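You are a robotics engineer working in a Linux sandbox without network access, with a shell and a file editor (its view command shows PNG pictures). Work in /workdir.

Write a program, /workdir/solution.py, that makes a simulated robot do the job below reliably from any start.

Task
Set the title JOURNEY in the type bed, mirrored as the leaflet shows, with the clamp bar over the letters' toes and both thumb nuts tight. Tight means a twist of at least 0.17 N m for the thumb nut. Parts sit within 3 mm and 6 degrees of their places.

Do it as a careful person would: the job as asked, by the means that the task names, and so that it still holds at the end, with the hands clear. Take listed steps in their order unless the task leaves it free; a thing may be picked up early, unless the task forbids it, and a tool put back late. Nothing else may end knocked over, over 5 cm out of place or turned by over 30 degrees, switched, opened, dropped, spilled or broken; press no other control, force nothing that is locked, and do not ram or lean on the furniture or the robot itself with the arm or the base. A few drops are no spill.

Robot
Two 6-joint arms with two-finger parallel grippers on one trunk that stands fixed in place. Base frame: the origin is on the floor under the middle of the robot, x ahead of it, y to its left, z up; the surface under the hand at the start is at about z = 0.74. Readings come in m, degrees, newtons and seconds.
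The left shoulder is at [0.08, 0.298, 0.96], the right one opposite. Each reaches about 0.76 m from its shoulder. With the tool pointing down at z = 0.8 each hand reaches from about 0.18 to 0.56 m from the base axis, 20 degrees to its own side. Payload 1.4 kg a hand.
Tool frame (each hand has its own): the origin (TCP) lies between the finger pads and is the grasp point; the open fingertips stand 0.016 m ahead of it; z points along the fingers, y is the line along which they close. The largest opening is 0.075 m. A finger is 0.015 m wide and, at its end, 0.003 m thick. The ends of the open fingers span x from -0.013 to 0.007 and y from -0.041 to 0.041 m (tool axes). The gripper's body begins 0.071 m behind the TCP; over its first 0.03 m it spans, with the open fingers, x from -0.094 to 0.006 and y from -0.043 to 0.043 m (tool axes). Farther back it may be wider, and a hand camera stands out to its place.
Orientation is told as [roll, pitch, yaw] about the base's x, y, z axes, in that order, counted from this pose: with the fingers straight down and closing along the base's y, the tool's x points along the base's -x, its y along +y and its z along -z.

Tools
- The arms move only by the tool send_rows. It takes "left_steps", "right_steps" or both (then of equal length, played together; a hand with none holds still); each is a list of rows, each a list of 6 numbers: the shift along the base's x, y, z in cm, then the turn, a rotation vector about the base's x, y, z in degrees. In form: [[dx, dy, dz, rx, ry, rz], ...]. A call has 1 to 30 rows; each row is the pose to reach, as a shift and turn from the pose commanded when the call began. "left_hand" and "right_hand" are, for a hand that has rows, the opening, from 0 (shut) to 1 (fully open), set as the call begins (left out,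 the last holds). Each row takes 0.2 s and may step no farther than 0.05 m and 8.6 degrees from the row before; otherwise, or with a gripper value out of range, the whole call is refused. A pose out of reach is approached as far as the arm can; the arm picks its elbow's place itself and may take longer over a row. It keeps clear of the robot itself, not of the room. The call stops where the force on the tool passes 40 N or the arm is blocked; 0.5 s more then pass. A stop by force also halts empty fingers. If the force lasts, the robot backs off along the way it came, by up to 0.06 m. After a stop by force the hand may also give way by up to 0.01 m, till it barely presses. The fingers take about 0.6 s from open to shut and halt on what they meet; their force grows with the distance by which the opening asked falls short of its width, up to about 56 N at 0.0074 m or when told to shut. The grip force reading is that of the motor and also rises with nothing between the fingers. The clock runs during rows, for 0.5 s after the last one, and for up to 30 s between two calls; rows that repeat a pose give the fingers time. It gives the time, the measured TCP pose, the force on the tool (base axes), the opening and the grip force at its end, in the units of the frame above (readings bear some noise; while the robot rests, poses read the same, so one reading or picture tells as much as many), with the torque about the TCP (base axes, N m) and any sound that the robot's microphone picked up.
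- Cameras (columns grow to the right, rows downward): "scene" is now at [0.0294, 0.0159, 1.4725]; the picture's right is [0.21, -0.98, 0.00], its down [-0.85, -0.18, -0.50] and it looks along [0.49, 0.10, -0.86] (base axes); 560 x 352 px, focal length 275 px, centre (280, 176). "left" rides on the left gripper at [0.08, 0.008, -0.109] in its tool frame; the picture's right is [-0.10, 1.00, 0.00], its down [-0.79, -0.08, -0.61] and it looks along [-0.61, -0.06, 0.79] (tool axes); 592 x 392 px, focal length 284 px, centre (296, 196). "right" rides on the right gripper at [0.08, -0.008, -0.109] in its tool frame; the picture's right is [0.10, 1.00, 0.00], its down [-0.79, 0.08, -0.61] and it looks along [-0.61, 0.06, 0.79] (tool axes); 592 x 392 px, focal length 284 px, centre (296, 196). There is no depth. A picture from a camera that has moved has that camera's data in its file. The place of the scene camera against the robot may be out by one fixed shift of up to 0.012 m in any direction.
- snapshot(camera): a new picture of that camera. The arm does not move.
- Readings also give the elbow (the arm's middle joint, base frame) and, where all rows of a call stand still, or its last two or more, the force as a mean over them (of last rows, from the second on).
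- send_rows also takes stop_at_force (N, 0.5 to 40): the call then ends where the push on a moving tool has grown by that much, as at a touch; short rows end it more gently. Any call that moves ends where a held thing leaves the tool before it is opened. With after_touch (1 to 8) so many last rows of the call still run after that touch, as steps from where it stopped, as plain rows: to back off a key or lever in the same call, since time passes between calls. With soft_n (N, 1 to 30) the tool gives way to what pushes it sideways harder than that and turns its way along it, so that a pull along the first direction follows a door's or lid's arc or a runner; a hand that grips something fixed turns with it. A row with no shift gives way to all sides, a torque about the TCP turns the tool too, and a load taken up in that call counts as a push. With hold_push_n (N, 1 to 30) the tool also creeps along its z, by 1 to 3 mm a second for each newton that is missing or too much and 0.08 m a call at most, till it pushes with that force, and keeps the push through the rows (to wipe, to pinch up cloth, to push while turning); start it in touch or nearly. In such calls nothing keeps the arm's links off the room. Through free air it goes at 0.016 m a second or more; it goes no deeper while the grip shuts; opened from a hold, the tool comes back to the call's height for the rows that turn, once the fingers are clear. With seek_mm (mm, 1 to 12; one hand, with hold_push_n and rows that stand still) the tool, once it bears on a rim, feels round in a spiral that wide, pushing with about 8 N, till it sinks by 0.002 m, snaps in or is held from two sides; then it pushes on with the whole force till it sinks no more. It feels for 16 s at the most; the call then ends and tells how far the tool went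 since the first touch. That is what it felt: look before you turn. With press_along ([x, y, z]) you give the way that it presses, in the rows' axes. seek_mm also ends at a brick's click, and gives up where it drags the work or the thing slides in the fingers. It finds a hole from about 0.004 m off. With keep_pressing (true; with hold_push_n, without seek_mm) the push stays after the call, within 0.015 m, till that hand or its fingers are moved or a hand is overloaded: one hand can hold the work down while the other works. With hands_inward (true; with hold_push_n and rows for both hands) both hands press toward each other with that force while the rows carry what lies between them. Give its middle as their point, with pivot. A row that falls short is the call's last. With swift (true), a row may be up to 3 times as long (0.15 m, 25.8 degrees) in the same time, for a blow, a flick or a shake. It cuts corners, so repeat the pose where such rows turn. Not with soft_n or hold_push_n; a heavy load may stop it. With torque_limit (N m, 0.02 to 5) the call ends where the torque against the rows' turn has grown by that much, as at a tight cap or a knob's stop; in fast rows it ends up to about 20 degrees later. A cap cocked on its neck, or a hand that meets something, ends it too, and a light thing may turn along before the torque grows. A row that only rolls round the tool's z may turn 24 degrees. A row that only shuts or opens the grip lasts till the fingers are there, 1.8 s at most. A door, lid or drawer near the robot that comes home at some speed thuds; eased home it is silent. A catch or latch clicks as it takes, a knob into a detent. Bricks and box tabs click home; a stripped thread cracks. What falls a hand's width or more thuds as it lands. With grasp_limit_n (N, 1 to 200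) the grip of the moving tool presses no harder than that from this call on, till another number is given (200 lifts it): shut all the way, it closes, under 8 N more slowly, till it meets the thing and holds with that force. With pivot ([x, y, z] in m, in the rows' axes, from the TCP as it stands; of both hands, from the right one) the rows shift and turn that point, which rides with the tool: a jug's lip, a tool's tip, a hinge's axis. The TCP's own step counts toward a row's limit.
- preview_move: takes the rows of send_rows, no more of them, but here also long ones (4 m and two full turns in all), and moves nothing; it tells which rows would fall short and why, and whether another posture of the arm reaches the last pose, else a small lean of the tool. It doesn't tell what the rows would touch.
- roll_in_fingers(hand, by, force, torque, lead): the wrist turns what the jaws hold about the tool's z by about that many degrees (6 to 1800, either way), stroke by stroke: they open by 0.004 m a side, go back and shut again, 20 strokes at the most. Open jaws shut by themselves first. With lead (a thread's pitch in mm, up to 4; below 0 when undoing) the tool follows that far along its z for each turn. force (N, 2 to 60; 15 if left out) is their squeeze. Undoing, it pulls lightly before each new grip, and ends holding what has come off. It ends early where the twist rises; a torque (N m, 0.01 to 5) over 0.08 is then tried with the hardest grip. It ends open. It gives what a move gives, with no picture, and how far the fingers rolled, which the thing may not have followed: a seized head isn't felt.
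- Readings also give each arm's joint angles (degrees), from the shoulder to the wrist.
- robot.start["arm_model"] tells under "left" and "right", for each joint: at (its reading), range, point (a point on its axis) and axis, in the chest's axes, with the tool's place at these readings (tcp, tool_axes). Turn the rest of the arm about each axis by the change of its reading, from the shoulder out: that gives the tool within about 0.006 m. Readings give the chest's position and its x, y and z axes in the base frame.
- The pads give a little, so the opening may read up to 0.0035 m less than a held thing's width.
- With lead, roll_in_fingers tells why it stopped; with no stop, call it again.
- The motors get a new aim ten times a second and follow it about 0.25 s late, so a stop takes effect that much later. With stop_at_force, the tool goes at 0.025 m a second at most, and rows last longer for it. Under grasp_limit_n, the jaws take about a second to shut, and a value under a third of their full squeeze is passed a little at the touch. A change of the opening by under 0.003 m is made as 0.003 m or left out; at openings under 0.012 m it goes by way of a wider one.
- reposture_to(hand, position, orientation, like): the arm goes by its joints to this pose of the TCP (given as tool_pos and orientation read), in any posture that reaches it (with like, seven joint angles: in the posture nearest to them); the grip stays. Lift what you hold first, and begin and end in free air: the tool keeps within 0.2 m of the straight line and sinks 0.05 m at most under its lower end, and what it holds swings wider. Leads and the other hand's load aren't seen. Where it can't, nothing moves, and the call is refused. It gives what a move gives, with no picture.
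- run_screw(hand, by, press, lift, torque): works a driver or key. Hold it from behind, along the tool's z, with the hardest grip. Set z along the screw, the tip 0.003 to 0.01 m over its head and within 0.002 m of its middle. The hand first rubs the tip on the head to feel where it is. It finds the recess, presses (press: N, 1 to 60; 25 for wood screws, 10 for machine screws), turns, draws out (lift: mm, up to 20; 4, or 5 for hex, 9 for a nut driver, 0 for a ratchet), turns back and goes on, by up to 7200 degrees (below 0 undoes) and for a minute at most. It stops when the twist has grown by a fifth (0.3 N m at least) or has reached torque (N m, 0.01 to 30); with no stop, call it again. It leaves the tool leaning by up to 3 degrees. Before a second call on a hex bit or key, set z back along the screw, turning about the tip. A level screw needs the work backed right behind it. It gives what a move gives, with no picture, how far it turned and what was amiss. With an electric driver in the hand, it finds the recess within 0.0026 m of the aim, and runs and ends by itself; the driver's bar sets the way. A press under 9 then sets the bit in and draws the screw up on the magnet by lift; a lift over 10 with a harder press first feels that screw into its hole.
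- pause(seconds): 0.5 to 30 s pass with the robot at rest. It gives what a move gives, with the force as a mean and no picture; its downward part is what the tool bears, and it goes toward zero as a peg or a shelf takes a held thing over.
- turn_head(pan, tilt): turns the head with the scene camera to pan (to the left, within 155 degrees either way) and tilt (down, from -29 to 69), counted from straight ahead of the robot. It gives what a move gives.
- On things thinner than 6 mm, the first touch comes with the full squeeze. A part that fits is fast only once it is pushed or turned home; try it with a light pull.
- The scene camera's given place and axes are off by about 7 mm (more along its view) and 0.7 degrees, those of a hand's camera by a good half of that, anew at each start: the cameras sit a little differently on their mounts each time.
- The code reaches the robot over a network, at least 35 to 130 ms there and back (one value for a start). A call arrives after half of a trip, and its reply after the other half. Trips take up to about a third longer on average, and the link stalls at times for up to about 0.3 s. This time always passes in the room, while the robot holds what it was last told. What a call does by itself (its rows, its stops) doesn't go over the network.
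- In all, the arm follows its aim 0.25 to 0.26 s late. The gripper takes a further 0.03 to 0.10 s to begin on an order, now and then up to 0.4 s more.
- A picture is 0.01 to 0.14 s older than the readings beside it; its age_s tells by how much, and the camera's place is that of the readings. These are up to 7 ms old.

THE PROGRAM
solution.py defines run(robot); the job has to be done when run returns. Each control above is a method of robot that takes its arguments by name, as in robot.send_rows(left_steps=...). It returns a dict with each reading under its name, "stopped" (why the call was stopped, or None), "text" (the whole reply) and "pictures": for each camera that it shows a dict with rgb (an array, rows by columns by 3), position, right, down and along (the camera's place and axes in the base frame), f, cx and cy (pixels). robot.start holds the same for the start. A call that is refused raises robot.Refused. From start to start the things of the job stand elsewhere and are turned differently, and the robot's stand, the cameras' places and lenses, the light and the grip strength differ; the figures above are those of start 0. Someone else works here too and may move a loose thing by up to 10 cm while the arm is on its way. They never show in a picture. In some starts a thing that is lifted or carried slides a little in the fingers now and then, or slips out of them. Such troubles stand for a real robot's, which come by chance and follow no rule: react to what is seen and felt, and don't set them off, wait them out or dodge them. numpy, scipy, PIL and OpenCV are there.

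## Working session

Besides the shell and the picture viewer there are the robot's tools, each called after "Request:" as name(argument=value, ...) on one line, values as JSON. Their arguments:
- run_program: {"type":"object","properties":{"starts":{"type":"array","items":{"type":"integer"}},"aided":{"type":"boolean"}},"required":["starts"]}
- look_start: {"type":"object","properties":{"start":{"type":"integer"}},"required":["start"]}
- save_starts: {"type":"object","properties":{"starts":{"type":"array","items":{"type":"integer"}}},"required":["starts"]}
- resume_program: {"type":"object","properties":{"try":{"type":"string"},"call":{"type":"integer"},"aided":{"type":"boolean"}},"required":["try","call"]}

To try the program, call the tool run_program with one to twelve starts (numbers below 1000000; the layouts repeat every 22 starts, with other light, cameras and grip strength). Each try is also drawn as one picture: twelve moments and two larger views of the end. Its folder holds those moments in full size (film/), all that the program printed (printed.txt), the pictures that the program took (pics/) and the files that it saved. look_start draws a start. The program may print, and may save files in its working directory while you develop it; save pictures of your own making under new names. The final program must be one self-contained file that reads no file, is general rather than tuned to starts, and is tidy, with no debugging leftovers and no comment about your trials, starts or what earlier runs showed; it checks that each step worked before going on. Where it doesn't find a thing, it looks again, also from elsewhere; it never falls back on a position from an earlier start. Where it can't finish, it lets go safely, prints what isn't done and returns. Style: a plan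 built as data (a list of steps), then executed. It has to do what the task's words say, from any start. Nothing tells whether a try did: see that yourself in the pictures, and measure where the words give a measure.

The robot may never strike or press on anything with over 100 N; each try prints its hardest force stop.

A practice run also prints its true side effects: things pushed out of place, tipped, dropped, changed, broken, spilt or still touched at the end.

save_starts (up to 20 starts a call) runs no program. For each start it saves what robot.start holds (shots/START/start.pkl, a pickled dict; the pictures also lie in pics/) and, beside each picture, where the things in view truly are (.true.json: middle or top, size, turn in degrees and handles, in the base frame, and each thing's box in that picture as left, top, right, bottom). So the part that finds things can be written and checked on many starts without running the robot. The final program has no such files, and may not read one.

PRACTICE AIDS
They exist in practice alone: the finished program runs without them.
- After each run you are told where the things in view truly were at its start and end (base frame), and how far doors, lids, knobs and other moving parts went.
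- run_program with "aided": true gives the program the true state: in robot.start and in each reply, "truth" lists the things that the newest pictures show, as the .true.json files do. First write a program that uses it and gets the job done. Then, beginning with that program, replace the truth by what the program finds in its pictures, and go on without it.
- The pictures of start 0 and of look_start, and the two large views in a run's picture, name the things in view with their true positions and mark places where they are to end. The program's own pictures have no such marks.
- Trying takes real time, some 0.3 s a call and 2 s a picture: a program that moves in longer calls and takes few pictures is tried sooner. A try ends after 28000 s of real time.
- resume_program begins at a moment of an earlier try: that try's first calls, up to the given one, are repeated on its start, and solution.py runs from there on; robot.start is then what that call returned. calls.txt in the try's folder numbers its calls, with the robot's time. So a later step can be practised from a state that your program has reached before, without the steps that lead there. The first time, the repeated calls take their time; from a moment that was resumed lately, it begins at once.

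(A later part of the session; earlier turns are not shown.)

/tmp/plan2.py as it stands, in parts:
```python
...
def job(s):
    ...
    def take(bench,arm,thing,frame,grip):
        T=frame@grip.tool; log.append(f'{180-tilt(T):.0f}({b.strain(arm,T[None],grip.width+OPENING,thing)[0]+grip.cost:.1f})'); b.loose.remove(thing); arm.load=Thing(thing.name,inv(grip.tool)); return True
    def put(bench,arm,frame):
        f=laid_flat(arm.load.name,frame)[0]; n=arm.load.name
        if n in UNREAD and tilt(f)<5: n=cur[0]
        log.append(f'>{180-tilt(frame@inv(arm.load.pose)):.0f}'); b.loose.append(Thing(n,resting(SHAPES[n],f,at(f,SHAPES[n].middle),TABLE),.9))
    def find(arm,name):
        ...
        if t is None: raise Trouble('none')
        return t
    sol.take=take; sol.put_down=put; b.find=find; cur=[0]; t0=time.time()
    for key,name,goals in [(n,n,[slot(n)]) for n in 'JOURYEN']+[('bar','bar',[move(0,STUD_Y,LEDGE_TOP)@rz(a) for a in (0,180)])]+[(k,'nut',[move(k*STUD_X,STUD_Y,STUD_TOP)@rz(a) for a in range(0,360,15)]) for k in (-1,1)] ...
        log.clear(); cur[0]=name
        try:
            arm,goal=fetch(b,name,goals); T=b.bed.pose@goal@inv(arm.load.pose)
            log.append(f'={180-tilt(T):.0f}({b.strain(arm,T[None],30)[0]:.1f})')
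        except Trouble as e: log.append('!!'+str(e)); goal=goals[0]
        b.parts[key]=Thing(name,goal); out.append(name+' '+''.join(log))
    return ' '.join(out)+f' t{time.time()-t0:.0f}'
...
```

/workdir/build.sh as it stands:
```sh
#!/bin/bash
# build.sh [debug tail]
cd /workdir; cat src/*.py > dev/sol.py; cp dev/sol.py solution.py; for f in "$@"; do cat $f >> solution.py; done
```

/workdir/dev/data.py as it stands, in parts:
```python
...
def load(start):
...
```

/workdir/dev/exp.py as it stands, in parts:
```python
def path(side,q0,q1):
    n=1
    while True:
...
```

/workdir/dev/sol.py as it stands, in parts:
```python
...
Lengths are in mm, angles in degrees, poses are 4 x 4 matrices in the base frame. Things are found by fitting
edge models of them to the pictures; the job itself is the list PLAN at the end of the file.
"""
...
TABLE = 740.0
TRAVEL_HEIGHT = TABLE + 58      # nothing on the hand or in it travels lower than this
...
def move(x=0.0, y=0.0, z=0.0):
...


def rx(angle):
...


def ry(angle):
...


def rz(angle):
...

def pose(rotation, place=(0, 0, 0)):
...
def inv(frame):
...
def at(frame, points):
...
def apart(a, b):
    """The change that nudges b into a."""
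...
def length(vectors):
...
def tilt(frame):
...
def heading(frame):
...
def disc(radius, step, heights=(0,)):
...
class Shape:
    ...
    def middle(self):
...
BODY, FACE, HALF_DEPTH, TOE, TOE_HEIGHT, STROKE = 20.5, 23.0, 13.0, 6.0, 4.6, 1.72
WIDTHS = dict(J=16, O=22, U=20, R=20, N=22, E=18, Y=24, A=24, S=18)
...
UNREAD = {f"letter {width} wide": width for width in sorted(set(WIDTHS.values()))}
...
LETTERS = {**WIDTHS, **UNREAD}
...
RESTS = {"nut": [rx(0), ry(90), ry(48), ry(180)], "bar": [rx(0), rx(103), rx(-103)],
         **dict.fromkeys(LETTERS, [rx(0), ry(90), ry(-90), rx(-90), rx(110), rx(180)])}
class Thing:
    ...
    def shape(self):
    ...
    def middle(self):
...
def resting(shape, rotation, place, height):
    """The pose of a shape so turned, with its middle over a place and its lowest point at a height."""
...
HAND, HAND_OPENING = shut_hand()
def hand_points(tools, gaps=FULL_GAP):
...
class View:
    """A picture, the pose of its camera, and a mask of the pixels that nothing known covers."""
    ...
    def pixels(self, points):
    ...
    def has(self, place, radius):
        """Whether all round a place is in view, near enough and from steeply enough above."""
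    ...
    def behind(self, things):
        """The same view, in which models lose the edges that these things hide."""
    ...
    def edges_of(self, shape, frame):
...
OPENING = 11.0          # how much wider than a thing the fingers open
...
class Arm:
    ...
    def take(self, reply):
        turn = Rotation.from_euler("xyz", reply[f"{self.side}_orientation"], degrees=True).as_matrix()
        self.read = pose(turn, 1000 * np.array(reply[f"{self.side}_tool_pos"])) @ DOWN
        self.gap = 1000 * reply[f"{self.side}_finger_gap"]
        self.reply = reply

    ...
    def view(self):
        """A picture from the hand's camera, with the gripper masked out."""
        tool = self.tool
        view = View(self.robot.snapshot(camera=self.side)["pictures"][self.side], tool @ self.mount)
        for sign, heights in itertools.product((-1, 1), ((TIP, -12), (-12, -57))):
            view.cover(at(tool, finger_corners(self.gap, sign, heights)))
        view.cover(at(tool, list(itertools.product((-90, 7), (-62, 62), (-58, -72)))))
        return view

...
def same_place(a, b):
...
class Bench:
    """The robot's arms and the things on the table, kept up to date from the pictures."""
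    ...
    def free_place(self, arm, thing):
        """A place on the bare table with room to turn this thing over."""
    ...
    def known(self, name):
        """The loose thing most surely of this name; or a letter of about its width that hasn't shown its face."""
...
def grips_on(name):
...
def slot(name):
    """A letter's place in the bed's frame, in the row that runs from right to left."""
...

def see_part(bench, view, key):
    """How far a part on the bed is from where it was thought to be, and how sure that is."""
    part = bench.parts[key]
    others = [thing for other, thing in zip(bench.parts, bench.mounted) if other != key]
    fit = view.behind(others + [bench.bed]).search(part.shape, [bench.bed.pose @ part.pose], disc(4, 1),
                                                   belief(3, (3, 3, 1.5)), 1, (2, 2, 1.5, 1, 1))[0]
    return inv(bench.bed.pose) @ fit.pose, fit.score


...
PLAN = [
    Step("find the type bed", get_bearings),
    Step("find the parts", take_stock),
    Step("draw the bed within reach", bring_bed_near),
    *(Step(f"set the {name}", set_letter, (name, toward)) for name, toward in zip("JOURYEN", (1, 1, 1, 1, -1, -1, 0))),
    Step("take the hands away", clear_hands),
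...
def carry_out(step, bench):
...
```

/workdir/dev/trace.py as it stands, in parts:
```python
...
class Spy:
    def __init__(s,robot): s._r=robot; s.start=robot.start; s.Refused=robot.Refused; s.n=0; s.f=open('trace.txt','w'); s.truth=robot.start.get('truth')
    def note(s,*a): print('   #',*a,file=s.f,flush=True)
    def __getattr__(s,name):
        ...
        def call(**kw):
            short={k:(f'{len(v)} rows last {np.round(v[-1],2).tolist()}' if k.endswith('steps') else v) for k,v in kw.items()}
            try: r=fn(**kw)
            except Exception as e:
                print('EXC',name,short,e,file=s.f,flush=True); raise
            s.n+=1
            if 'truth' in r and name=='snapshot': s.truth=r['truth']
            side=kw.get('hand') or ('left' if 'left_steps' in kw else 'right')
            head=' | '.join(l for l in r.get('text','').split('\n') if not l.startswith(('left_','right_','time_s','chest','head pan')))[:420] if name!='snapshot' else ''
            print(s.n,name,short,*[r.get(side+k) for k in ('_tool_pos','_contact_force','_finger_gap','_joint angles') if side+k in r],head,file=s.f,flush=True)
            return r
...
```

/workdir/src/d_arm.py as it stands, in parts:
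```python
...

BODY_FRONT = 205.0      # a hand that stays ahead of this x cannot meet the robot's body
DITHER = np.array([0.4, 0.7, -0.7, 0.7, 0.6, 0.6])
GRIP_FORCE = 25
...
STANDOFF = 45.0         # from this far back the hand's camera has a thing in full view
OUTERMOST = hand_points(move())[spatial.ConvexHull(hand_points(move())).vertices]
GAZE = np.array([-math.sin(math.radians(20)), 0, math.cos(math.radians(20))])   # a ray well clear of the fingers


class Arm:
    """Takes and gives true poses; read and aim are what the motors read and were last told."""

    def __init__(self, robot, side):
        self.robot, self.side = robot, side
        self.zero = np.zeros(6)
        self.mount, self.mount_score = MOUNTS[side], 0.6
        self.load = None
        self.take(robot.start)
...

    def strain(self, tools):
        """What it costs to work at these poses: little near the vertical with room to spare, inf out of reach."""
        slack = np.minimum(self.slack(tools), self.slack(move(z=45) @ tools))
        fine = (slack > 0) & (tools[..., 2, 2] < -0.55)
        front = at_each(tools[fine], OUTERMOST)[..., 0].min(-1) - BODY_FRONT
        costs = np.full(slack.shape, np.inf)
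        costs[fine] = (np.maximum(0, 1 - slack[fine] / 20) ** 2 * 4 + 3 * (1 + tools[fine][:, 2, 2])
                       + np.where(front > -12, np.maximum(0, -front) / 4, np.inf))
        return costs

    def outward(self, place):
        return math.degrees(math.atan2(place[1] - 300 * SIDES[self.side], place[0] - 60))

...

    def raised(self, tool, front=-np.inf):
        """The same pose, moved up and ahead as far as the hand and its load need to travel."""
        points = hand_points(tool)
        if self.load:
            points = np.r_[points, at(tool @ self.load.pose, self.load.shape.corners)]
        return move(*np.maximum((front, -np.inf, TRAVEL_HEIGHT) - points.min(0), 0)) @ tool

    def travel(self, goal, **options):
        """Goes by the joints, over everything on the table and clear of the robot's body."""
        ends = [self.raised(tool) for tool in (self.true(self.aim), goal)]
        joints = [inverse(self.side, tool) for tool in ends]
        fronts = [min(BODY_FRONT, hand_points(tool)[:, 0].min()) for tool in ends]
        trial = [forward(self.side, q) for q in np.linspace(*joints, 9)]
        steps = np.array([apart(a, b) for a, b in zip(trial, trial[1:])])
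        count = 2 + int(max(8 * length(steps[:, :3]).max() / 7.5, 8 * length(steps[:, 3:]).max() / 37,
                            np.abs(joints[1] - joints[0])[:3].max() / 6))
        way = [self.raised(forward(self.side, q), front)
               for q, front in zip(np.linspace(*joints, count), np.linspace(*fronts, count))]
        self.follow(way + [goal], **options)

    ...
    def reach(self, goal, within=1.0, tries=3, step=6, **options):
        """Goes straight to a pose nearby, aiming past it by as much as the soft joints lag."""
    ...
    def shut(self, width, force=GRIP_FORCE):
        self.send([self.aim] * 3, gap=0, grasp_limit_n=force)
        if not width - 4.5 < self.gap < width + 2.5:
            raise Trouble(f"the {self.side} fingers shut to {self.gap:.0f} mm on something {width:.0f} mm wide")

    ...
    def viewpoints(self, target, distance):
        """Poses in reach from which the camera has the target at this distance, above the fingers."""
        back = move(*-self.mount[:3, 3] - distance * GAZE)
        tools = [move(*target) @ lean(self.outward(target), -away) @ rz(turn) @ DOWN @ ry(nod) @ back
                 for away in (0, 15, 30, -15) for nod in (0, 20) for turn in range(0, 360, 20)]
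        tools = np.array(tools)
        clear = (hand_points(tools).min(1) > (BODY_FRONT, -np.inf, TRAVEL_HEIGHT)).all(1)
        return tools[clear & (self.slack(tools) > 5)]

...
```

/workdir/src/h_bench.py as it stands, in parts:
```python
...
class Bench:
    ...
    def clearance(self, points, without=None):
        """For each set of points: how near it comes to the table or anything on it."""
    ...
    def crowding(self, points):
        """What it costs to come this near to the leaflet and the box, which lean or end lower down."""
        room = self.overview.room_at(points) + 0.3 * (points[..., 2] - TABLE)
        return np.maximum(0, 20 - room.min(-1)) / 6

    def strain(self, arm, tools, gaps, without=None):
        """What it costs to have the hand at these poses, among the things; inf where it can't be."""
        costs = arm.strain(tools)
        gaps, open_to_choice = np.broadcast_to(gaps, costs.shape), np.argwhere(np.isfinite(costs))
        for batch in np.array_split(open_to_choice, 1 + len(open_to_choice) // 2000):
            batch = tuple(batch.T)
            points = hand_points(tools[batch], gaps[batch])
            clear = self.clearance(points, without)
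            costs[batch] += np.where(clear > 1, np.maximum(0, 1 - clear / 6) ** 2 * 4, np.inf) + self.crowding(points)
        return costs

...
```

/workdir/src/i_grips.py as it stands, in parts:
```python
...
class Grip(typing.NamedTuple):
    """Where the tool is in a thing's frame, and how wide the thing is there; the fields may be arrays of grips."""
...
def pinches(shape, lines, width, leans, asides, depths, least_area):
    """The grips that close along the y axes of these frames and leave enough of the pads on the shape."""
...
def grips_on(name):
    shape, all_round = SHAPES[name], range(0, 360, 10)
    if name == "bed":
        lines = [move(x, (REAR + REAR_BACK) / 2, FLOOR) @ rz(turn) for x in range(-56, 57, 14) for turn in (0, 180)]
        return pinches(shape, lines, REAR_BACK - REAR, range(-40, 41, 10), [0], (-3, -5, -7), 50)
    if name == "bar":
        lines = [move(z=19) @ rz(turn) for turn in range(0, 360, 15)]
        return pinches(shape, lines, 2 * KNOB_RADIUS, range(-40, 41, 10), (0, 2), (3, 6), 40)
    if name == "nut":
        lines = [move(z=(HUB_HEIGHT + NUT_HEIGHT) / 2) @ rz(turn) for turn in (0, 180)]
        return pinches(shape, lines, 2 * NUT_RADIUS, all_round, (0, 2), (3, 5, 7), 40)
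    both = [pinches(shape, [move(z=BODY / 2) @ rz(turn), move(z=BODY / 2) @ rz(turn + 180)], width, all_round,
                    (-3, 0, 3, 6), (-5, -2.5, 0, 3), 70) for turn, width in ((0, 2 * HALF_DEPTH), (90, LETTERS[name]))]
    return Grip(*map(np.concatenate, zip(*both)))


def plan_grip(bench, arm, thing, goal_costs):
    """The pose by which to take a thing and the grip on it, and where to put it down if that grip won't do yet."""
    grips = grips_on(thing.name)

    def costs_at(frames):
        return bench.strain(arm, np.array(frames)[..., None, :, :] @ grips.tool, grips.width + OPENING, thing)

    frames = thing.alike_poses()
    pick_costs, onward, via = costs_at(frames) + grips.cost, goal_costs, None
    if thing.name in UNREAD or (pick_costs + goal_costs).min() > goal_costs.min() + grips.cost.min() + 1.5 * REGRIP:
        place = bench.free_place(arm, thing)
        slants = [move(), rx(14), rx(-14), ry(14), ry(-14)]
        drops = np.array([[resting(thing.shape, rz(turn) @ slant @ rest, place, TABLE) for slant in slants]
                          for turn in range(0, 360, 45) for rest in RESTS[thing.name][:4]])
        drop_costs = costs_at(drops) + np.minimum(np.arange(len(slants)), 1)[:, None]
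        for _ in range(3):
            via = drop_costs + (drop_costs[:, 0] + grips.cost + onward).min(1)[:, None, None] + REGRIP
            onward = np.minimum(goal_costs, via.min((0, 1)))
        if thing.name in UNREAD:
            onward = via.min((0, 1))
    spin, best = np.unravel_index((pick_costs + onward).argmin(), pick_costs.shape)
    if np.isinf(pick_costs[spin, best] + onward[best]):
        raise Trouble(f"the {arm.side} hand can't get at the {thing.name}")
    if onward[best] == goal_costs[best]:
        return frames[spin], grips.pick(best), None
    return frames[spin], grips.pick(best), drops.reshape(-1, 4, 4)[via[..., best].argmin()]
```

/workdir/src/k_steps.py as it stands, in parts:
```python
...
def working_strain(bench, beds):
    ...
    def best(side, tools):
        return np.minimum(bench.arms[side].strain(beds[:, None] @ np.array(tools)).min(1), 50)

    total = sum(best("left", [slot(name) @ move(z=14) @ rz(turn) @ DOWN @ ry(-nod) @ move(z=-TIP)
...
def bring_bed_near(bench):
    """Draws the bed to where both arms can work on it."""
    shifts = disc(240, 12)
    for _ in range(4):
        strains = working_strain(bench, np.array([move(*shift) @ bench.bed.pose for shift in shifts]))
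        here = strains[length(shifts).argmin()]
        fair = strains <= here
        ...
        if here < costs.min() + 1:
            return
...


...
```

```bash
cd /workdir && python3 - <<'E'
def sub(path, old, new, count=1):
    s=open(path).read(); assert old in s,(path,old); open(path,'w').write(s.replace(old,new,count))
d='src/d_arm.py'
sub(d,'''BODY_FRONT = 205.0      # a hand that stays ahead of this x cannot meet the robot's body
''','')
sub(d,'''OUTERMOST = hand_points(move())[spatial.ConvexHull(hand_points(move())).vertices]
''','')
sub(d,'''class Arm:''','''def ahead_of_body(points):
    """How far a hand's points are ahead of the robot's base, over which the hand's camera can pass."""
    over = np.maximum(points[..., 2] - 820, 0) * np.where(HAND[:, 0] > 50, 2, 0.5)
    return (points[..., 0] + over).min(-1) - 178


class Arm:''')
s=open(d).read()
a=s.index('    def strain(self, tools):'); b=s.index('    def outward')
s=s[:a]+'''    def strain(self, tools):
        """What it costs to work at these poses: little near the vertical with room to spare, inf out of reach."""
        slack = np.minimum(self.slack(tools), self.slack(move(z=45) @ tools))
        costs = np.maximum(0, 1 - slack / 20) ** 2 * 4 + 3 * (1 + tools[..., 2, 2])
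        return np.where((slack > 0) & (tools[..., 2, 2] < -0.55), costs, np.inf)

'''+s[b:]
open(d,'w').write(s)
sub(d,'''    def raised(self, tool, front=-np.inf):''','''    def raised(self, tool, ahead=-np.inf):''')
sub(d,'''        points = hand_points(tool)
        if self.load:
            points = np.r_[points, at(tool @ self.load.pose, self.load.shape.corners)]
        return move(*np.maximum((front, -np.inf, TRAVEL_HEIGHT) - points.min(0), 0)) @ tool''','''        heights = hand_points(tool)[:, 2]
        if self.load:
            heights = np.r_[heights, at(tool @ self.load.pose, self.load.shape.corners)[:, 2]]
        tool = move(z=max(0, TRAVEL_HEIGHT - heights.min())) @ tool
        return move(max(0, ahead - ahead_of_body(hand_points(tool)))) @ tool''')
sub(d,'[min(BODY_FRONT, hand_points(tool)[:, 0].min()) for tool in ends]','[min(25, ahead_of_body(hand_points(tool))) for tool in ends]')
sub(d,'''        clear = (hand_points(tools).min(1) > (BODY_FRONT, -np.inf, TRAVEL_HEIGHT)).all(1)
''','''        points = hand_points(tools)
        clear = (points[..., 2].min(1) > TRAVEL_HEIGHT) & (ahead_of_body(points) > 20)
''')
h='src/h_bench.py'
sub(h,'''        return np.maximum(0, 20 - room.min(-1)) / 6
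''','''        return np.maximum(0, 20 - room.min(-1)) / 6
''')
sub(h,'''            clear = self.clearance(points, without)
            costs[batch] += np.where(clear > 1, np.maximum(0, 1 - clear / 6) ** 2 * 4, np.inf) + self.crowding(points)
''','''            costs[batch] += (squeeze(self.clearance(points, without) - 1, 5) + squeeze(ahead_of_body(points), 15)
                             + self.crowding(points))
''')
sub(d,'''        costs = np.maximum(0, 1 - slack / 20) ** 2 * 4 + 3 * (1 + tools[..., 2, 2])
        return np.where((slack > 0) & (tools[..., 2, 2] < -0.55), costs, np.inf)''','''        return squeeze(slack, 20) + np.where(tools[..., 2, 2] < -0.55, 3 * (1 + tools[..., 2, 2]), np.inf)''')
sub(d,'''def ahead_of_body''','''def squeeze(room, ample):
    """What it costs to have only so much room: nothing where it is ample, inf where there is none."""
    return np.where(room > 0, 3.5 * np.maximum(0, 1 - room / ample) ** 2, np.inf)


def ahead_of_body''')
k='src/k_steps.py'
sub(k,'''        return np.minimum(bench.arms[side].strain(beds[:, None] @ np.array(tools)).min(1), 50)
''','''        tools = beds[:, None] @ np.array(tools)
        return np.minimum((bench.arms[side].strain(tools) + squeeze(ahead_of_body(hand_points(tools, 40)), 15)).min(1), 50)
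''')
sub(k,'shifts = disc(240, 12)','shifts = disc(240, 15)')
E
./build.sh; export OMP_NUM_THREADS=1 OPENBLAS_NUM_THREADS=1; time python3 /tmp/plan2.py 47 49 50 51 55 58 59 60 61 63 64 65
```

```text
3: bed [400. -61.] -179 sweep 0.0 grip 1.8 -> [340. -91.] w0.2 | J 0(1.9)=0(0.1) O 0(1.5)=0(0.1) U 30(1.2)>360(1.7)=0(0.5) R 40(2.5)>360(1.5)=0(2.0) Y 20(1.9)=20(1.5) E 20(1.7)>610(1.9)=10(1.6) N 10(1.9)=10(0.9) bar 10(1.0)=10(0.0) nut 0(1.3)=0(0.0) nut 20(1.4)>848(2.3)=0(0.0) t20
5: bed [479. -16.] 102 sweep 0.0 grip 1.8 -> [344. -46.] w0.1 | J 0(1.7)=0(0.1) O 0(1.5)=0(0.1) U !!the left hand can't get at the letter 20 wide R 1(3.4)=0(0.1) Y 10(2.0)=10(0.3) E 45(1.9)>4610(1.9)=10(0.8) N 11(0.8)>100(1.5)=0(1.6) bar 1(1.1)=0(0.0) nut 0(1.3)=0(0.0) nut 0(1.3)=0(0.0) t18
6: bed [388.  33.] -84 sweep 0.0 grip 1.8 -> [313.   3.] w0.2 | J 10(0.8)>100(1.7)=0(0.1) O !!the left hand can't get at the letter 20 wide U !!the left hand can't get at the letter 20 wide R !!the left hand can't get at the letter 20 wide Y 0(0.8)>00(1.5)=0(0.1) E 17(2.1)=0(0.1) N 1(0.9)>00(1.5)=0(1.5) bar 1(1.1)=0(0.0) nut 0(1.3)=0(0.0) nut 0(1.3)=0(0.0) t30
7: bed [542.  18.] 173 sweep 0.0 grip 2.5 -> [362. -72.] w0.4 | J 0(1.7)=0(0.1) O 0(1.5)=0(0.1) U 30(1.1)>160(1.7)=0(0.5) R !!the left hand can't get at the letter 18 wide Y 40(2.6)=40(2.8) E 40(1.7)>4010(1.9)=10(1.8) N 10(1.9)=10(0.9) bar 10(1.1)=10(0.0) nut 0(1.3)=0(0.1) nut 0(4.7)=0(0.0) t19
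11: bed [462. -61.] 143 sweep 0.0 grip 1.8 -> [387. -61.] w0.2 | J 0(1.7)=0(0.1) O 0(0.6)>00(1.5)=0(0.1) U !!the left hand can't get at the letter 20 wide R !!the left hand can't get at the letter 20 wide Y 40(3.7)=40(2.8) E 40(1.8)>4020(4.0)=20(1.5) N 10(2.0)=10(1.0) bar 0(1.5)=0(0.1) nut 0(1.3)=0(0.1) nut 10(1.1)>3248(2.3)=0(0.0) t28
14: bed [ 420. -130.] 84 sweep 0.0 grip 1.8 -> [ 390. -130.] w0.4 | J 0(0.5)>010(1.9)=10(0.5) O 10(3.0)=10(0.3) U 20(0.9)>2010(1.9)=10(2.6) R !!the left hand can't get at the letter 20 wide Y 3(0.8)>2030(2.1)=30(3.2) E 30(1.3)>300(0.5)>030(2.2)=30(3.1) N 0(0.6)>020(1.5)=20(3.6) bar 11(1.1)=10(0.0) nut 0(1.3)=0(0.0) nut 0(1.3)=0(0.0) t31
15: bed [494.  -8.] -170 sweep 0.0 grip 1.9 -> [344. -83.] w0.2 | J 0(1.7)=0(0.1) O 0(1.5)=0(0.1) U !!the left hand can't get at the letter 20 wide R 10(1.7)=10(3.9) Y 13(0.8)>3020(2.0)=20(1.5) E 10(1.9)=10(0.9) N 10(1.9)=10(0.9) bar 0(1.2)=0(0.0) nut 0(1.5)=0(0.0) nut !!the right hand can't get at the nut t20
16: bed [443. -45.] -161 sweep 0.0 grip 1.8 -> [338. -75.] w0.2 | J 39(2.8)>360(1.7)=0(0.1) O 0(1.5)=0(0.1) U 10(1.7)=10(1.4) R 20(1.7)=20(2.9) Y !!the left hand can't get at the letter 24 wide E 30(1.2)>500(1.9)=0(1.0) N 0(1.5)=0(2.1) bar 1(1.1)=0(0.0) nut 0(1.3)=0(0.0) nut 20(1.4)>200(1.2)=0(0.0) t25
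17: bed [455. 120.] 175 sweep 14.3 grip 1.9 -> [365. -75.] w0.5 | J 0(1.7)=0(0.1) O 0(1.5)=0(0.2) U 20(1.5)=20(2.9) R 40(2.2)>3610(1.9)=10(1.5) Y 20(2.5)=20(1.5) E !!the left hand can't get at the letter 16 wide N 39(2.9)>3610(1.9)=10(1.0) bar 10(1.0)=10(0.0) nut 0(1.5)=0(0.1) nut 39(2.6)>100(1.2)=0(0.0) t26
19: bed [429. -95.] -155 sweep 0.0 grip 1.8 -> [339. -80.] w0.1 | J 1(1.7)=0(0.1) O 1(1.5)=0(0.1) U !!the left hand can't get at the letter 18 wide R 20(0.9)>200(1.7)=0(0.2) Y 10(2.0)=10(1.1) E !!the left hand can't get at the letter 18 wide N 1(1.5)=0(1.5) bar 0(1.1)=0(0.0) nut 30(2.4)>460(1.2)=0(0.0) nut 0(1.3)=0(0.0) t22
20: bed [453. -10.] -1 sweep 0.0 grip 1.8 -> [363. -85.] w0.1 | J 20(3.8)=20(1.5) O 11(1.7)=10(0.9) U 20(2.0)=20(1.5) R 10(1.7)=10(0.8) Y !!the left hand can't get at the letter 20 wide E 50(2.5)>260(1.9)=0(0.1) N 1(2.1)=0(1.6) bar 10(1.0)=10(0.0) nut 0(1.3)=0(0.0) nut 18(3.5)>848(2.3)=0(0.0) t16
21: bed [480.  32.] -59 sweep 0.0 grip 1.9 -> [360.  17.] w0.2 | J 0(0.5)>010(1.9)=10(0.5) O 0(0.5)>00(1.7)=0(0.2) U 0(2.1)=0(0.3) R 46(2.1)>460(1.7)=0(0.3) Y 0(1.5)=0(0.1) E 20(1.6)>2050(2.2)>400(2.1)=0(0.1) N !!the left hand can't get at the letter 22 wide bar 1(1.1)=0(0.0) nut 0(1.3)=0(0.1) nut 0(1.3)=0(0.0) t31
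real	2m29.281s
user	4m49.425s
sys	0m5.297s
```

```bash
cd /workdir && cat > /tmp/dbg.py <<'E'
import sys,time; sys.path.insert(0,'/workdir/dev')
from data import *
R=pickle.load(open('/tmp/benches.pkl','rb')); b=R[59]; arm=b.arms['left']
t=[t for t in b.loose if t.name in UNREAD][0]; g=grips_on(t.name); print(t.middle,t.pose.round(2))
c=b.strain(arm,t.pose@g.tool,g.width+OPENING,t)
ang=np.round(np.degrees(np.arctan2(-g.tool[:,0,2],-g.tool[:,2,2])))
def show(c): print(sorted({(int(w),int(a),int(np.sign(y))) for w,a,y,k in zip(g.width,ang,g.tool[:,1,1],c) if np.isfinite(k) and w==26}))
show(c); place=b.free_place(arm,t); print(place)
for rest in RESTS['J'][:3]:
  for sl in (0,14,-14):
    print(sl); show(np.min([b.strain(arm,resting(t.shape,rz(a)@ry(sl)@rest,place,TABLE)@g.tool,g.width+OPENING,t) for a in range(0,360,45)],0))
E
python3 /tmp/dbg.py
```

```text
[612.26372967 258.46220636 749.79539942] [[-1.0000e-02 -9.0000e-02  1.0000e+00  6.0054e+02]
 [ 1.0000e-02  1.0000e+00  9.0000e-02  2.6042e+02]
 [-1.0000e+00  1.0000e-02 -1.0000e-02  7.4990e+02]
 [ 0.0000e+00  0.0000e+00  0.0000e+00  1.0000e+00]]
[]
[332. 144. 744.]
0
[(26, -50, 1), (26, -40, -1), (26, -40, 1), (26, -30, -1), (26, -30, 1), (26, -20, -1), (26, -20, 1), (26, -10, -1), (26, -10, 1), (26, 0, -1), (26, 0, 1), (26, 10, -1), (26, 10, 1), (26, 20, -1), (26, 20, 1), (26, 30, -1), (26, 30, 1), (26, 40, -1), (26, 40, 1), (26, 50, -1)]
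14
[(26, -60, 1), (26, -50, -1), (26, -50, 1), (26, -40, -1), (26, -40, 1), (26, -30, -1), (26, -30, 1), (26, -20, -1), (26, -20, 1), (26, -10, -1), (26, -10, 1), (26, 0, -1), (26, 0, 1), (26, 10, -1), (26, 10, 1), (26, 20, -1), (26, 20, 1), (26, 30, -1), (26, 40, -1)]
-14
[(26, -40, 1), (26, -30, 1), (26, -20, -1), (26, -20, 1), (26, -10, -1), (26, -10, 1), (26, 0, -1), (26, 0, 1), (26, 10, -1), (26, 10, 1), (26, 20, -1), (26, 20, 1), (26, 30, -1), (26, 30, 1), (26, 40, -1), (26, 40, 1), (26, 50, -1), (26, 50, 1), (26, 60, -1)]
0
[(26, -90, 1), (26, -80, 1), (26, -70, -1), (26, -70, 1), (26, -60, -1), (26, -60, 1), (26, -50, -1), (26, -50, 1), (26, -40, -1)]
14
[(26, -90, 1), (26, -80, 1), (26, -70, -1), (26, -70, 1), (26, -60, -1), (26, -50, -1)]
-14
[(26, -90, 1), (26, -80, 1), (26, -70, -1), (26, -70, 1), (26, -60, -1), (26, -60, 1), (26, -50, -1), (26, -50, 1), (26, -40, -1), (26, -40, 1), (26, -30, -1)]
0
[(26, 40, 1), (26, 50, -1), (26, 50, 1), (26, 60, -1), (26, 60, 1), (26, 70, -1), (26, 70, 1), (26, 80, -1), (26, 90, -1)]
14
[(26, 30, 1), (26, 40, -1), (26, 40, 1), (26, 50, -1), (26, 50, 1), (26, 60, -1), (26, 60, 1), (26, 70, -1), (26, 70, 1), (26, 80, -1), (26, 90, -1)]
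-14
[(26, 50, 1), (26, 60, 1), (26, 70, -1), (26, 70, 1), (26, 80, -1), (26, 90, -1)]
```

```bash
cd /workdir && python3 - <<'E'
def sub(path, old, new, count=1):
    s=open(path).read(); assert old in s,(path,old); open(path,'w').write(s.replace(old,new,count))
g='src/i_grips.py'
s=open(g).read()
a=s.index('    both = [pinches'); b=s.index('def plan_grip')
s=s[:a]+'''    middle = move(z=BODY / 2)
    kinds = ((middle, 2 * HALF_DEPTH, (-3, 0, 3, 6), (-5, -2.5, 0, 3), 70),
             (middle @ rz(90), LETTERS[name], (0, 3), (-2, 1, 4), 70),
             (middle @ rx(90), BODY, (0, 3), (-2, 1, 4), 110),
             (move(0, -TOE / 2, TOE_HEIGHT), 2 * HALF_DEPTH + TOE, (-3, 0, 3), (1, 4, 7), 50))
    return Grip(*map(np.concatenate, zip(*(pinches(shape, [line, line @ rz(180)], width, all_round, *others)
                                           for line, width, *others in kinds))))


'''+s[b:]
open(g,'w').write(s)
sub('src/d_arm.py','self.gap < width + 2.5','self.gap < width + 3.5')
s=open('/tmp/plan2.py').read()
s=s.replace("log.append(f'{180-tilt(T):.0f}(","log.append(f'[{grip.width:.0f}]{180-tilt(T):.0f}(").replace("log.append(f'>{180-tilt(frame@inv(arm.load.pose)):.0f}')","log.append(f'>{180-tilt(frame@inv(arm.load.pose)):.0f} ')")
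s=s.replace("log.append('!!'+str(e));","t=b.known(name); log.append('!!'+(f'{t.middle.round()} z{t.pose[:3,2].round(1)} y{t.pose[:3,1].round(1)}' if t else 'none')); (t and b.loose.remove(t));")
s=s.replace("out.append(name+' '+''.join(log))","(len(log)>3 or '!!' in log[-1] or any(float(l.split('(')[1][:-1])>3.5 for l in log if '(' in l)) and out.append(name+' '+''.join(log))")
open('/tmp/plan2.py','w').write(s)
E
./build.sh; export OMP_NUM_THREADS=1 OPENBLAS_NUM_THREADS=1; time python3 /tmp/plan2.py
```

```text
0: bed [423.  50.] -66 sweep 0.0 grip 1.8 -> [333.  20.] w0.2 | E [18]10(0.8)>10 [26]0(1.9)=0(0.1) N [22]1(0.8)>0 [26]0(1.5)=0(1.5) t16
2: bed [442. -12.] 86 sweep 0.0 grip 1.8 -> [322. -42.] w0.1 | J [16]0(0.6)>0 [26]0(1.7)=0(0.1) U [20]20(0.8)>20 [26]0(1.7)=0(0.1) Y !!none N [22]0(1.0)>0 [26]0(1.5)=0(1.5) nut [25]20(1.5)>22 [25]48(2.3)=0(0.0) t23
3: bed [400. -61.] -179 sweep 0.0 grip 1.8 -> [340. -91.] w0.2 | U [20]30(1.1)>36 [20]0(0.5)>0 [26]0(1.7)=0(0.5) R [26]40(2.5)>36 [26]0(1.5)=0(2.0) E [18]20(1.7)>6 [26]10(1.9)=10(1.6) nut [25]20(1.4)>8 [25]48(2.3)=0(0.0) t29
4: bed [446.  87.] -79 sweep 0.0 grip 1.8 -> [281.  42.] w1.1 | O [22]10(0.7)>10 [26]0(1.7)=0(0.1) U [20]11(0.6)>10 [26]0(1.7)=0(0.3) R [20]0(0.5)>0 [26]0(1.7)=0(0.3) Y [24]30(2.1)>30 [26]0(1.5)=0(0.1) N [22]0(0.6)>0 [26]0(1.5)=0(1.5) t47
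5: bed [479. -16.] 102 sweep 0.0 grip 1.8 -> [344. -46.] w0.1 | U [20]20(1.9)>20 [26]40(1.9)>36 [26]0(1.7)=0(0.1) E [18]45(2.5)>46 [26]10(1.9)=10(0.8) N [22]14(0.8)>10 [26]0(1.5)=0(1.6) t28
6: bed [388.  33.] -84 sweep 0.0 grip 1.8 -> [313.   3.] w0.2 | J [16]10(0.8)>10 [26]0(1.7)=0(0.1) O [32]40(2.7)>40 [26]30(2.2)>46 [26]0(1.7)=0(0.1) U [26]30(3.8)>46 [26]0(1.7)=0(0.3) R [26]49(2.7)>40 [26]0(1.7)=0(0.3) Y [24]0(0.7)>0 [26]0(1.5)=0(0.1) N [22]1(1.0)>0 [26]0(1.5)=0(1.5) t41
7: bed [542.  18.] 173 sweep 0.0 grip 2.5 -> [362. -72.] w0.4 | U [20]30(1.1)>16 [26]0(1.7)=0(0.5) R [32]10(4.1)>10 [26]40(3.2)>36 [26]10(1.9)=10(1.5) E [18]40(1.7)>40 [26]10(1.9)=10(1.8) nut [25]0(4.7)=0(0.0) t27
8: bed [466.  -2.] 23 sweep 0.0 grip 1.8 -> [331. -62.] w0.1 | t4
9: bed [481. -65.] 143 sweep 0.0 grip 1.8 -> [376. -65.] w0.1 | O [26]30(1.8)>46 [26]0(1.5)=0(0.1) U [26]0(1.5)>0 [26]30(1.5)>46 [26]0(1.5)=0(0.9) R [20]36(3.4)>46 [26]10(1.9)=10(1.5) Y [26]46(6.0)=40(2.8) E [18]10(1.1)>10 [26]20(2.0)=20(1.5) nut [25]10(1.1)>32 [25]48(2.3)=0(0.0) t39
10: bed [477.  77.] 169 sweep 0.0 grip 1.8 -> [342. -28.] w1.5 | U [26]46(1.9)>46 [26]0(2.0)=0(0.1) R [20]30(2.2)>30 [26]0(1.7)=0(0.1) E [18]30(1.4)>30 [26]0(1.9)=0(1.0) t19
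11: bed [462. -61.] 143 sweep 0.0 grip 1.8 -> [387. -61.] w0.2 | O [22]0(0.6)>0 [26]0(1.5)=0(0.1) U [32]21(2.9)>20 [26]30(1.5)>46 [26]0(1.5)=0(1.0) R [26]40(4.1)>36 [26]10(1.9)=10(1.5) Y [26]40(3.7)=40(2.8) E [18]40(1.9)>40 [26]20(4.0)=20(1.5) nut [25]10(1.1)>32 [25]48(2.3)=0(0.0) t39
13: bed [412. -36.] 38 sweep 0.0 grip 1.8 -> [337. -81.] w0.1 | O [26]40(1.8)>36 [26]0(1.5)=0(0.1) R [26]39(2.4)>36 [26]0(1.7)=0(0.1) nut [25]10(1.1)>32 [25]48(2.5)=0(0.0) t34
14: bed [ 420. -130.] 84 sweep 0.0 grip 1.8 -> [ 390. -130.] w0.4 | J [16]0(0.6)>0 [26]10(1.9)=10(0.5) U [20]20(0.9)>20 [26]10(1.9)=10(2.6) R [32]30(2.2)>30 [26]30(1.5)>46 [26]20(1.5)=20(2.9) Y [24]3(1.2)>20 [26]30(2.1)=30(3.2) E [26]30(1.3)>30 [18]0(0.5)>0 [26]30(2.2)=30(3.1) N [26]0(0.6)>0 [26]20(1.5)=20(3.6) t49
15: bed [494.  -8.] -170 sweep 0.0 grip 1.9 -> [344. -83.] w0.2 | U [32]20(2.1)>20 [26]30(1.5)>46 [26]0(1.7)=0(0.3) R [26]10(1.7)=10(3.9) Y [24]13(0.9)>30 [26]20(2.0)=20(1.5) nut !![ 382. -394.  746.] z[-0. -0. -1.] y[ 0.  1. -0.] t34
16: bed [443. -45.] -161 sweep 0.0 grip 1.8 -> [338. -75.] w0.2 | J [26]39(2.8)>36 [26]0(1.7)=0(0.1) Y [20]30(2.2)>16 [26]40(1.4)>36 [26]10(2.0)=10(0.3) E [18]30(1.2)>50 [26]0(1.9)=0(1.0) nut [25]20(1.4)>20 [25]0(1.2)=0(0.0) t43
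17: bed [455. 120.] 175 sweep 14.3 grip 1.9 -> [365. -75.] w0.5 | R [26]40(2.2)>36 [26]10(1.9)=10(1.5) E [20]30(5.3)>16 [26]50(2.8)>26 [26]20(2.0)=20(1.5) N [26]39(2.9)>36 [26]10(1.9)=10(1.0) nut [25]39(2.6)>10 [25]0(1.2)=0(0.0) t41
18: bed [422. -81.] 86 sweep 0.0 grip 1.8 -> [377. -96.] w0.2 | J [16]0(0.6)>0 [26]0(1.7)=0(0.1) R [26]10(1.2)>10 [26]10(1.9)=10(1.5) Y [26]30(1.2)>16 [26]20(1.9)=20(1.6) E [18]20(0.9)>0 [26]20(2.0)=20(1.5) N [22]1(0.6)>0 [26]10(1.9)=10(1.4) nut [25]14(1.3)>18 [25]38(1.9)>10 [25]0(1.2)=0(0.0) t46
19: bed [429. -95.] -155 sweep 0.0 grip 1.8 -> [339. -80.] w0.1 | U [32]20(3.0)>20 [26]30(2.0)>46 [26]0(1.7)=0(0.3) R [20]20(0.9)>20 [26]0(1.7)=0(0.2) E [26]40(1.8)>36 [26]0(1.9)=0(0.2) nut [25]30(2.4)>46 [25]0(1.2)=0(0.0) t36
20: bed [453. -10.] -1 sweep 0.0 grip 1.8 -> [363. -85.] w0.1 | J [26]20(3.8)=20(1.5) Y [20]20(2.1)>20 [26]40(2.3)>36 [26]0(1.5)=0(0.1) E [26]50(2.5)>26 [26]0(1.9)=0(0.1) nut [25]18(3.5)>8 [25]48(2.3)=0(0.0) t28
21: bed [480.  32.] -59 sweep 0.0 grip 1.9 -> [360.  17.] w0.2 | J [16]0(0.6)>0 [26]10(1.9)=10(0.5) O [22]0(0.5)>0 [26]0(1.7)=0(0.2) R [20]46(2.3)>46 [26]0(1.7)=0(0.3) E [20]0(0.8)>0 [26]50(2.2)>40 [26]0(2.1)=0(0.1) N [20]20(3.1)>20 [26]30(2.0)>46 [26]0(1.7)=0(1.5) t50
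real	5m56.647s
user	11m14.872s
sys	0m10.170s
```

```bash
cd /workdir && sed -i 's/all_round, (0, 2), (3, 5, 7), 40)/all_round, (0, 2), (-1, 1, 3, 5), 36)/' src/i_grips.py && cat > dev/hooks.py <<'E'

import pickle,time,traceback,os,builtins
np.set_printoptions(suppress=True,linewidth=200)
RESUME=None; STEPS=None
class Spy:
    def __init__(s,robot,n=0): s._r=robot; s.start=robot.start; s.Refused=robot.Refused; s.n=n; s.f=open('trace.txt','w'); s.truth=None
    def note(s,*a): builtins.print('   #',*a,file=s.f,flush=True)
    def __getattr__(s,name):
        fn=getattr(s._r,name)
        def call(**kw):
            short=' '.join(f'{len(v)}r{np.round(v[-1],2).tolist()}' if k.endswith('steps') else f'{k}={round(v,3) if isinstance(v,float) else v}' for k,v in kw.items())
            try: r=fn(**kw)
            except Exception as e:
                builtins.print('EXC',name,short,e,file=s.f,flush=True); raise
            s.n+=1
            if name=='snapshot': s.truth=r.get('truth')
            side=kw.get('hand') or ('left' if 'left_steps' in kw else 'right')
            head=' | '.join(l for l in r.get('text','').split('\n') if l and not l.startswith(('left_','right_','time_s','chest','head pan','left joints','right joints')))[:420] if name!='snapshot' else ''
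            builtins.print(s.n,name,short,*[r.get(side+k) for k in ('_tool_pos','_contact_force','_finger_gap') if side+k in r and name!='snapshot'],head,file=s.f,flush=True)
            return r
        return call
def print(*a):
    builtins.print(*a,f'[{SPY.n}]'); SPY.note('PRINT',*a)
def r1(x): return np.round(x,1).tolist()
def overlay(view,things,tag):
    s=2; im=cv2.resize((255*(np.asarray(view.picture['rgb'])/255.)**.8).astype(np.uint8),None,fx=s,fy=s,interpolation=cv2.INTER_CUBIC)
    for t in things:
        P,_=view.behind([o for o in things if o is not t]).edges_of(t.shape,t.pose)
        for u in view.pixels(P): cv2.circle(im,tuple(np.clip(np.round((u+.5)*s-.5),-9,2000).astype(int).tolist()),0,(0,255,0),-1)
        u=np.clip(view.pixels(t.middle),-999,999)
        if t.score: cv2.putText(im,t.name.replace('letter ','').replace(' wide','')+' %.2f'%t.score,(int(u[0]*s)-20,int(u[1]*s-20*s)),0,0.5,(255,0,255),1)
    cv2.putText(im,f'{SPY.n} {tag}',(5,25),0,.8,(255,255,0),2); cv2.imwrite(f'dbg_{SPY.n:04d}.jpg',im[...,::-1])
def true_near(p,kind=''):
    T=[t for t in SPY.truth or [] if kind in t['name']]
    if not T: return None
    return min(T,key=lambda t:length(np.array(t['centre'])*1000-p))
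def wrap(owner,name,after):
    f=getattr(owner,name) if not isinstance(owner,dict) else owner[name]
    def g(*a,**k):
        r=f(*a,**k); after(r,*a,**k); return r
    if isinstance(owner,dict): owner[name]=g
    else: setattr(owner,name,g)
_search=View.search
def search(self,*a,**k):
    r=_search(self,*a,**k); View.last=r[0]; return r
View.search=search
def scene(b,arm): return b.flat+b.mounted+b.loose+([Thing(arm.load.name,arm.tool@arm.load.pose)] if arm.load else [])
def a_look(view,b,arm,focus=None,thorough=False):
    overlay(view,scene(b,arm),'look'); SPY.note('look',' '.join(f"{t.name.replace('letter ','').replace(' wide','')}:{t.score:.2f}@{t.middle.round().astype(int).tolist()}/{tilt(t.pose):.0f}" for t in b.loose if view.has(t.middle,5) or (focus and same_place(t,focus))))
wrap(Bench,'look',a_look)
def a_bed(ok,b,view,arm,*a):
    overlay(view,scene(b,arm),'bed'); t=true_near(b.bed.middle,'bed')
    SPY.note('bed',ok,round(View.last.score,2),r1(b.bed.pose[:3,3]),round(heading(b.bed.pose),2),round(tilt(b.bed.pose),2),(t['centre'],t['yaw']) if t else '',
      ('load in bed',r1(apart(inv(b.bed.pose)@arm.tool@arm.load.pose,move()))) if arm.load else '')
wrap(Bench,'see_bed',a_bed)
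_see_load=Bench.see_load
def see_load(b,view,arm):
    old=arm.load.pose
    try: _see_load(b,view,arm)
    finally:
        overlay(view,scene(b,arm),'load'); m=at(arm.tool@arm.load.pose,arm.load.shape.middle); t=true_near(m)
        c=move(*arm.load.shape.middle)
        SPY.note('load',arm.load.name,round(View.last.score,2),'change',r1(apart(arm.load.pose@c,old@c)),'gap',round(arm.gap,1),'z',round(m[2],1),t['centre'] if t else '')
Bench.see_load=see_load
wrap(globals(),'plan_grip',lambda r,b,arm,t,c: SPY.note('plan',t.name,r1(t.middle),'w',r[1].width,'tilt',round(180-tilt(r[0]@r[1].tool)),'grip',r1(r[1].tool[:3,3]),r1(r[1].tool[:3,2]),'drop',None if r[2] is None else r1(r[2][:3,3])))
wrap(globals(),'see_part',lambda r,b,view,key: (overlay(view,b.flat+[Thing(b.parts[key].name,b.bed.pose@r[0],r[1])],'part'),SPY.note('part',key,r1(apart(r[0],slot(key) if key in WIDTHS else move())),round(r[1],2))))
wrap(Arm,'reach',lambda r,arm,goal,*a,**k: SPY.note('reach miss',r1(apart(arm.tool,goal))))
wrap(Arm,'settle',lambda r,arm,goal,*a,**k: SPY.note('settle miss',r1(apart(arm.tool,goal))))
def save(b,i):
    keep=b.robot; b.robot=None
    for a in b.arms.values(): a.robot=None; a.reply={k:v for k,v in a.reply.items() if k!='pictures'}
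    pickle.dump(to_plain(b),open(f'step{i:02d}_call{SPY.n}.pkl','wb'))
    b.robot=keep
    for a in b.arms.values(): a.robot=keep
def to_plain(o):
    if isinstance(o,(Bench,Arm,Thing,Overview)): return ('OBJ',type(o).__name__,{k:to_plain(v) for k,v in vars(o).items() if k!='view'})
    if isinstance(o,list): return [to_plain(x) for x in o]
    if isinstance(o,dict): return {k:to_plain(v) for k,v in o.items()}
    return o
def from_plain(o):
    if isinstance(o,tuple) and len(o)==3 and isinstance(o[0],str) and o[0]=='OBJ':
        x=object.__new__(globals()[o[1]]); vars(x).update(from_plain(o[2])); return x
    if isinstance(o,list): return [from_plain(x) for x in o]
    if isinstance(o,dict): return {k:from_plain(v) for k,v in o.items()}
    return o
def run(robot):
    global SPY
    first=0
    if RESUME:
        first,n=int(os.path.basename(RESUME)[4:6]),int(RESUME.split('call')[1][:-4]); SPY=Spy(robot,n)
        b=from_plain(pickle.load(open(RESUME,'rb'))); b.robot=SPY
        for a in b.arms.values(): a.robot=SPY
    else: SPY=Spy(robot); b=Bench(SPY)
    t0=time.time()
    for i,step in enumerate(PLAN):
        if i<first or (STEPS is not None and i not in STEPS): continue
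        save(b,i); SPY.note('STEP',i,step.aim)
        try:
            if not carry_out(step,b): print('NOT DONE',step.aim); break
        except Exception: print(traceback.format_exc()[-900:]); break
    save(b,99)
    builtins.print('end; wall',round(time.time()-t0),'cpu',round(time.process_time()))
E
echo 'STEPS=range(5)' > /tmp/opt.py; ./build.sh dev/hooks.py /tmp/opt.py
```

```text
(no output)
```

Request:
run_program(starts=[44,52], aided=true)

```text
start 44: the program ran to its end; ended at 189 s after 84 calls; force stops 0; side effects: none; picture: runs/015_start44/film.png
truly, at the start (base frame, m): type bed middle [0.434, 0.05, 0.758], turned -65.0 degrees; wood letter middle [0.388, 0.272, 0.756], turned 68.0 degrees; wood letter middle [0.305, 0.268, 0.752], turned 107.0 degrees; wood letter middle [0.511, 0.282, 0.76], turned -59.0 degrees; wood letter middle [0.556, 0.197, 0.76], turned 49.0 degrees; wood letter middle [0.341, 0.376, 0.752], turned 146.0 degrees; wood letter middle [0.55, 0.334, 0.76], turned -140.0 degrees; wood letter middle [0.589, 0.26, 0.76], turned 14.0 degrees; clamp bar middle [0.44, -0.123, 0.763], turned 2.0 degrees; thumb nut middle [0.525, -0.168, 0.757], turned 100.0 degrees; clamp board middle [0.465, -0.232, 0.744], turned -90.0 degrees; spare letter middle [0.497, 0.35, 0.76], turned -87.0 degrees; spare letter middle [0.433, 0.23, 0.76], turned -96.0 degrees; letter board middle [0.5, 0.29, 0.744], turned -90.0 degrees
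truly, at the end (base frame, m): type bed middle [0.36, 0.014, 0.758], turned -65.0 degrees; clamp bar middle [0.44, -0.123, 0.763], turned 2.0 degrees; thumb nut middle [0.525, -0.168, 0.757], turned 100.0 degrees; thumb nut middle [0.472, -0.205, 0.757], turned 157.0 degrees; clamp board middle [0.465, -0.232, 0.744], turned -90.0 degrees; letter board middle [0.5, 0.29, 0.744], turned -90.0 degrees; title leaflet middle [0.729, -0.018, 0.873], turned -89.0 degrees; den door knob middle [0.248, -0.941, 0.935], turned to -0.0 degrees (shut 0.0, open 50.0)
truly, parts that move: den door knob turns from 0 (shut) to 50 (open) degrees: -0 at the start, -0 to -0 on the way, -0 at the end
Trying to draw the bed within reach: the left arm was held up (it fell short). [81]
(it fell short)

During handling of the above exception, another exception occurred:

Traceback (most recent call last):
  File "solution.py", line 1765, in run
    if not carry_out(step,b): print('NOT DONE',step.aim); break
           ~~~~~~~~~^^^^^^^^
  File "solution.py", line 1656, in carry_out
    recover(bench)
    ~~~~~~~^^^^^^^
  File "solution.py", line 1459, in recover
    arm.let_go()
    ~~~~~~~~~~^^
  File "solution.py", line 773, in let_go
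    self.follow([self.tool @ move(z=-STANDOFF)], 15)
    ~~~~~~~~~~~^^^^^^^^^^^^^^^^^^^^^^^^^^^^^^^^^^^^^
  File "solution.py", line 717, in follow
    self.send(aims[1:] + aims[-1:], **options)
    ~~~~~~~~~^^^^^^^^^^^^^^^^^^^^^^^^^^^^^^^^^
  File "solution.py", line 711, in send
    raise Trouble(f"the {self.side} arm was held up ({self.reply['stopped'] or 'it fell short'})")
<run_path>.Trouble: the left arm was held up (it fell short)
 [84]
end; wall 180 cpu 18

start 52: the program ran to its end; ended at 212 s after 101 calls; force stops 1, the hardest at 40 N; side effects: type bed is still touched; picture: runs/015_start52/film.png
truly, at the start (base frame, m): type bed middle [0.475, -0.008, 0.758], turned 22.0 degrees; wood letter middle [0.306, 0.254, 0.752], turned 127.0 degrees; wood letter middle [0.394, 0.343, 0.756], turned 42.0 degrees; wood letter middle [0.549, 0.32, 0.76], turned 2.0 degrees; wood letter middle [0.596, 0.276, 0.76], turned -7.0 degrees; wood letter middle [0.497, 0.245, 0.76], turned -119.0 degrees; wood letter middle [0.571, 0.221, 0.76], turned 163.0 degrees; wood letter middle [0.503, 0.18, 0.76], turned 94.0 degrees; clamp bar middle [0.534, -0.262, 0.761], turned -78.0 degrees; thumb nut middle [0.412, -0.413, 0.757], turned 76.0 degrees; thumb nut middle [0.464, -0.364, 0.757], turned -132.0 degrees; clamp board middle [0.458, -0.293, 0.744], turned -88.0 degrees; spare letter middle [0.497, 0.3, 0.76], turned -87.0 degrees; spare letter middle [0.433, 0.18, 0.76], turned -96.0 degrees; letter board middle [0.5, 0.24, 0.744], turned -90.0 degrees; title leaflet middle [0.728, -0.127, 0.873], turned -93.0 degrees
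truly, at the end (base frame, m): type bed middle [0.381, -0.074, 0.758], turned 28.0 degrees; wood letter middle [0.394, 0.343, 0.756], turned 42.0 degrees; wood letter middle [0.549, 0.32, 0.76], turned 2.0 degrees; wood letter middle [0.596, 0.276, 0.76], turned -7.0 degrees; wood letter middle [0.497, 0.245, 0.76], turned -119.0 degrees; wood letter middle [0.503, 0.18, 0.76], turned 94.0 degrees; clamp bar middle [0.534, -0.262, 0.761], turned -78.0 degrees; thumb nut middle [0.412, -0.413, 0.757], turned 76.0 degrees; thumb nut middle [0.464, -0.364, 0.757], turned -132.0 degrees; clamp board middle [0.458, -0.293, 0.744], turned -88.0 degrees; spare letter middle [0.433, 0.18, 0.76], turned -96.0 degrees; letter board middle [0.5, 0.24, 0.744], turned -90.0 degrees; title leaflet middle [0.728, -0.127, 0.873], turned -93.0 degrees; spare letter middle [0.497, 0.3, 0.76], turned -87.0 degrees
Trying to draw the bed within reach: the left arm was held up (stopped in row 14 (left hand): the arm was blocked; the commanded pose is now the measured one). [77]
Trying to draw the bed within reach: the type bed isn't where it was. [85]
Trying to draw the bed within reach: the left arm was held up (it fell short). [99]
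e above exception, another exception occurred:

Traceback (most recent call last):
  File "solution.py", line 1765, in run
    if not carry_out(step,b): print('NOT DONE',step.aim); break
           ~~~~~~~~~^^^^^^^^
  File "solution.py", line 1656, in carry_out
    recover(bench)
    ~~~~~~~^^^^^^^
  File "solution.py", line 1459, in recover
    arm.let_go()
    ~~~~~~~~~~^^
  File "solution.py", line 772, in let_go
    self.send([self.aim] * 3, gap=self.gap + OPENING, give=np.inf)
    ~~~~~~~~~^^^^^^^^^^^^^^^^^^^^^^^^^^^^^^^^^^^^^^^^^^^^^^^^^^^^^
  File "solution.py", line 711, in send
    raise Trouble(f"the {self.side} arm was held up ({self.reply['stopped'] or 'it fell short'})")
<run_path>.Trouble: the left arm was held up (stopped in row 1 (left hand): the force on the tool passed its limit at 40 N (the readings are from after the stop); the commanded pose is now the measured one)
 [101]
end; wall 210 cpu 21
```

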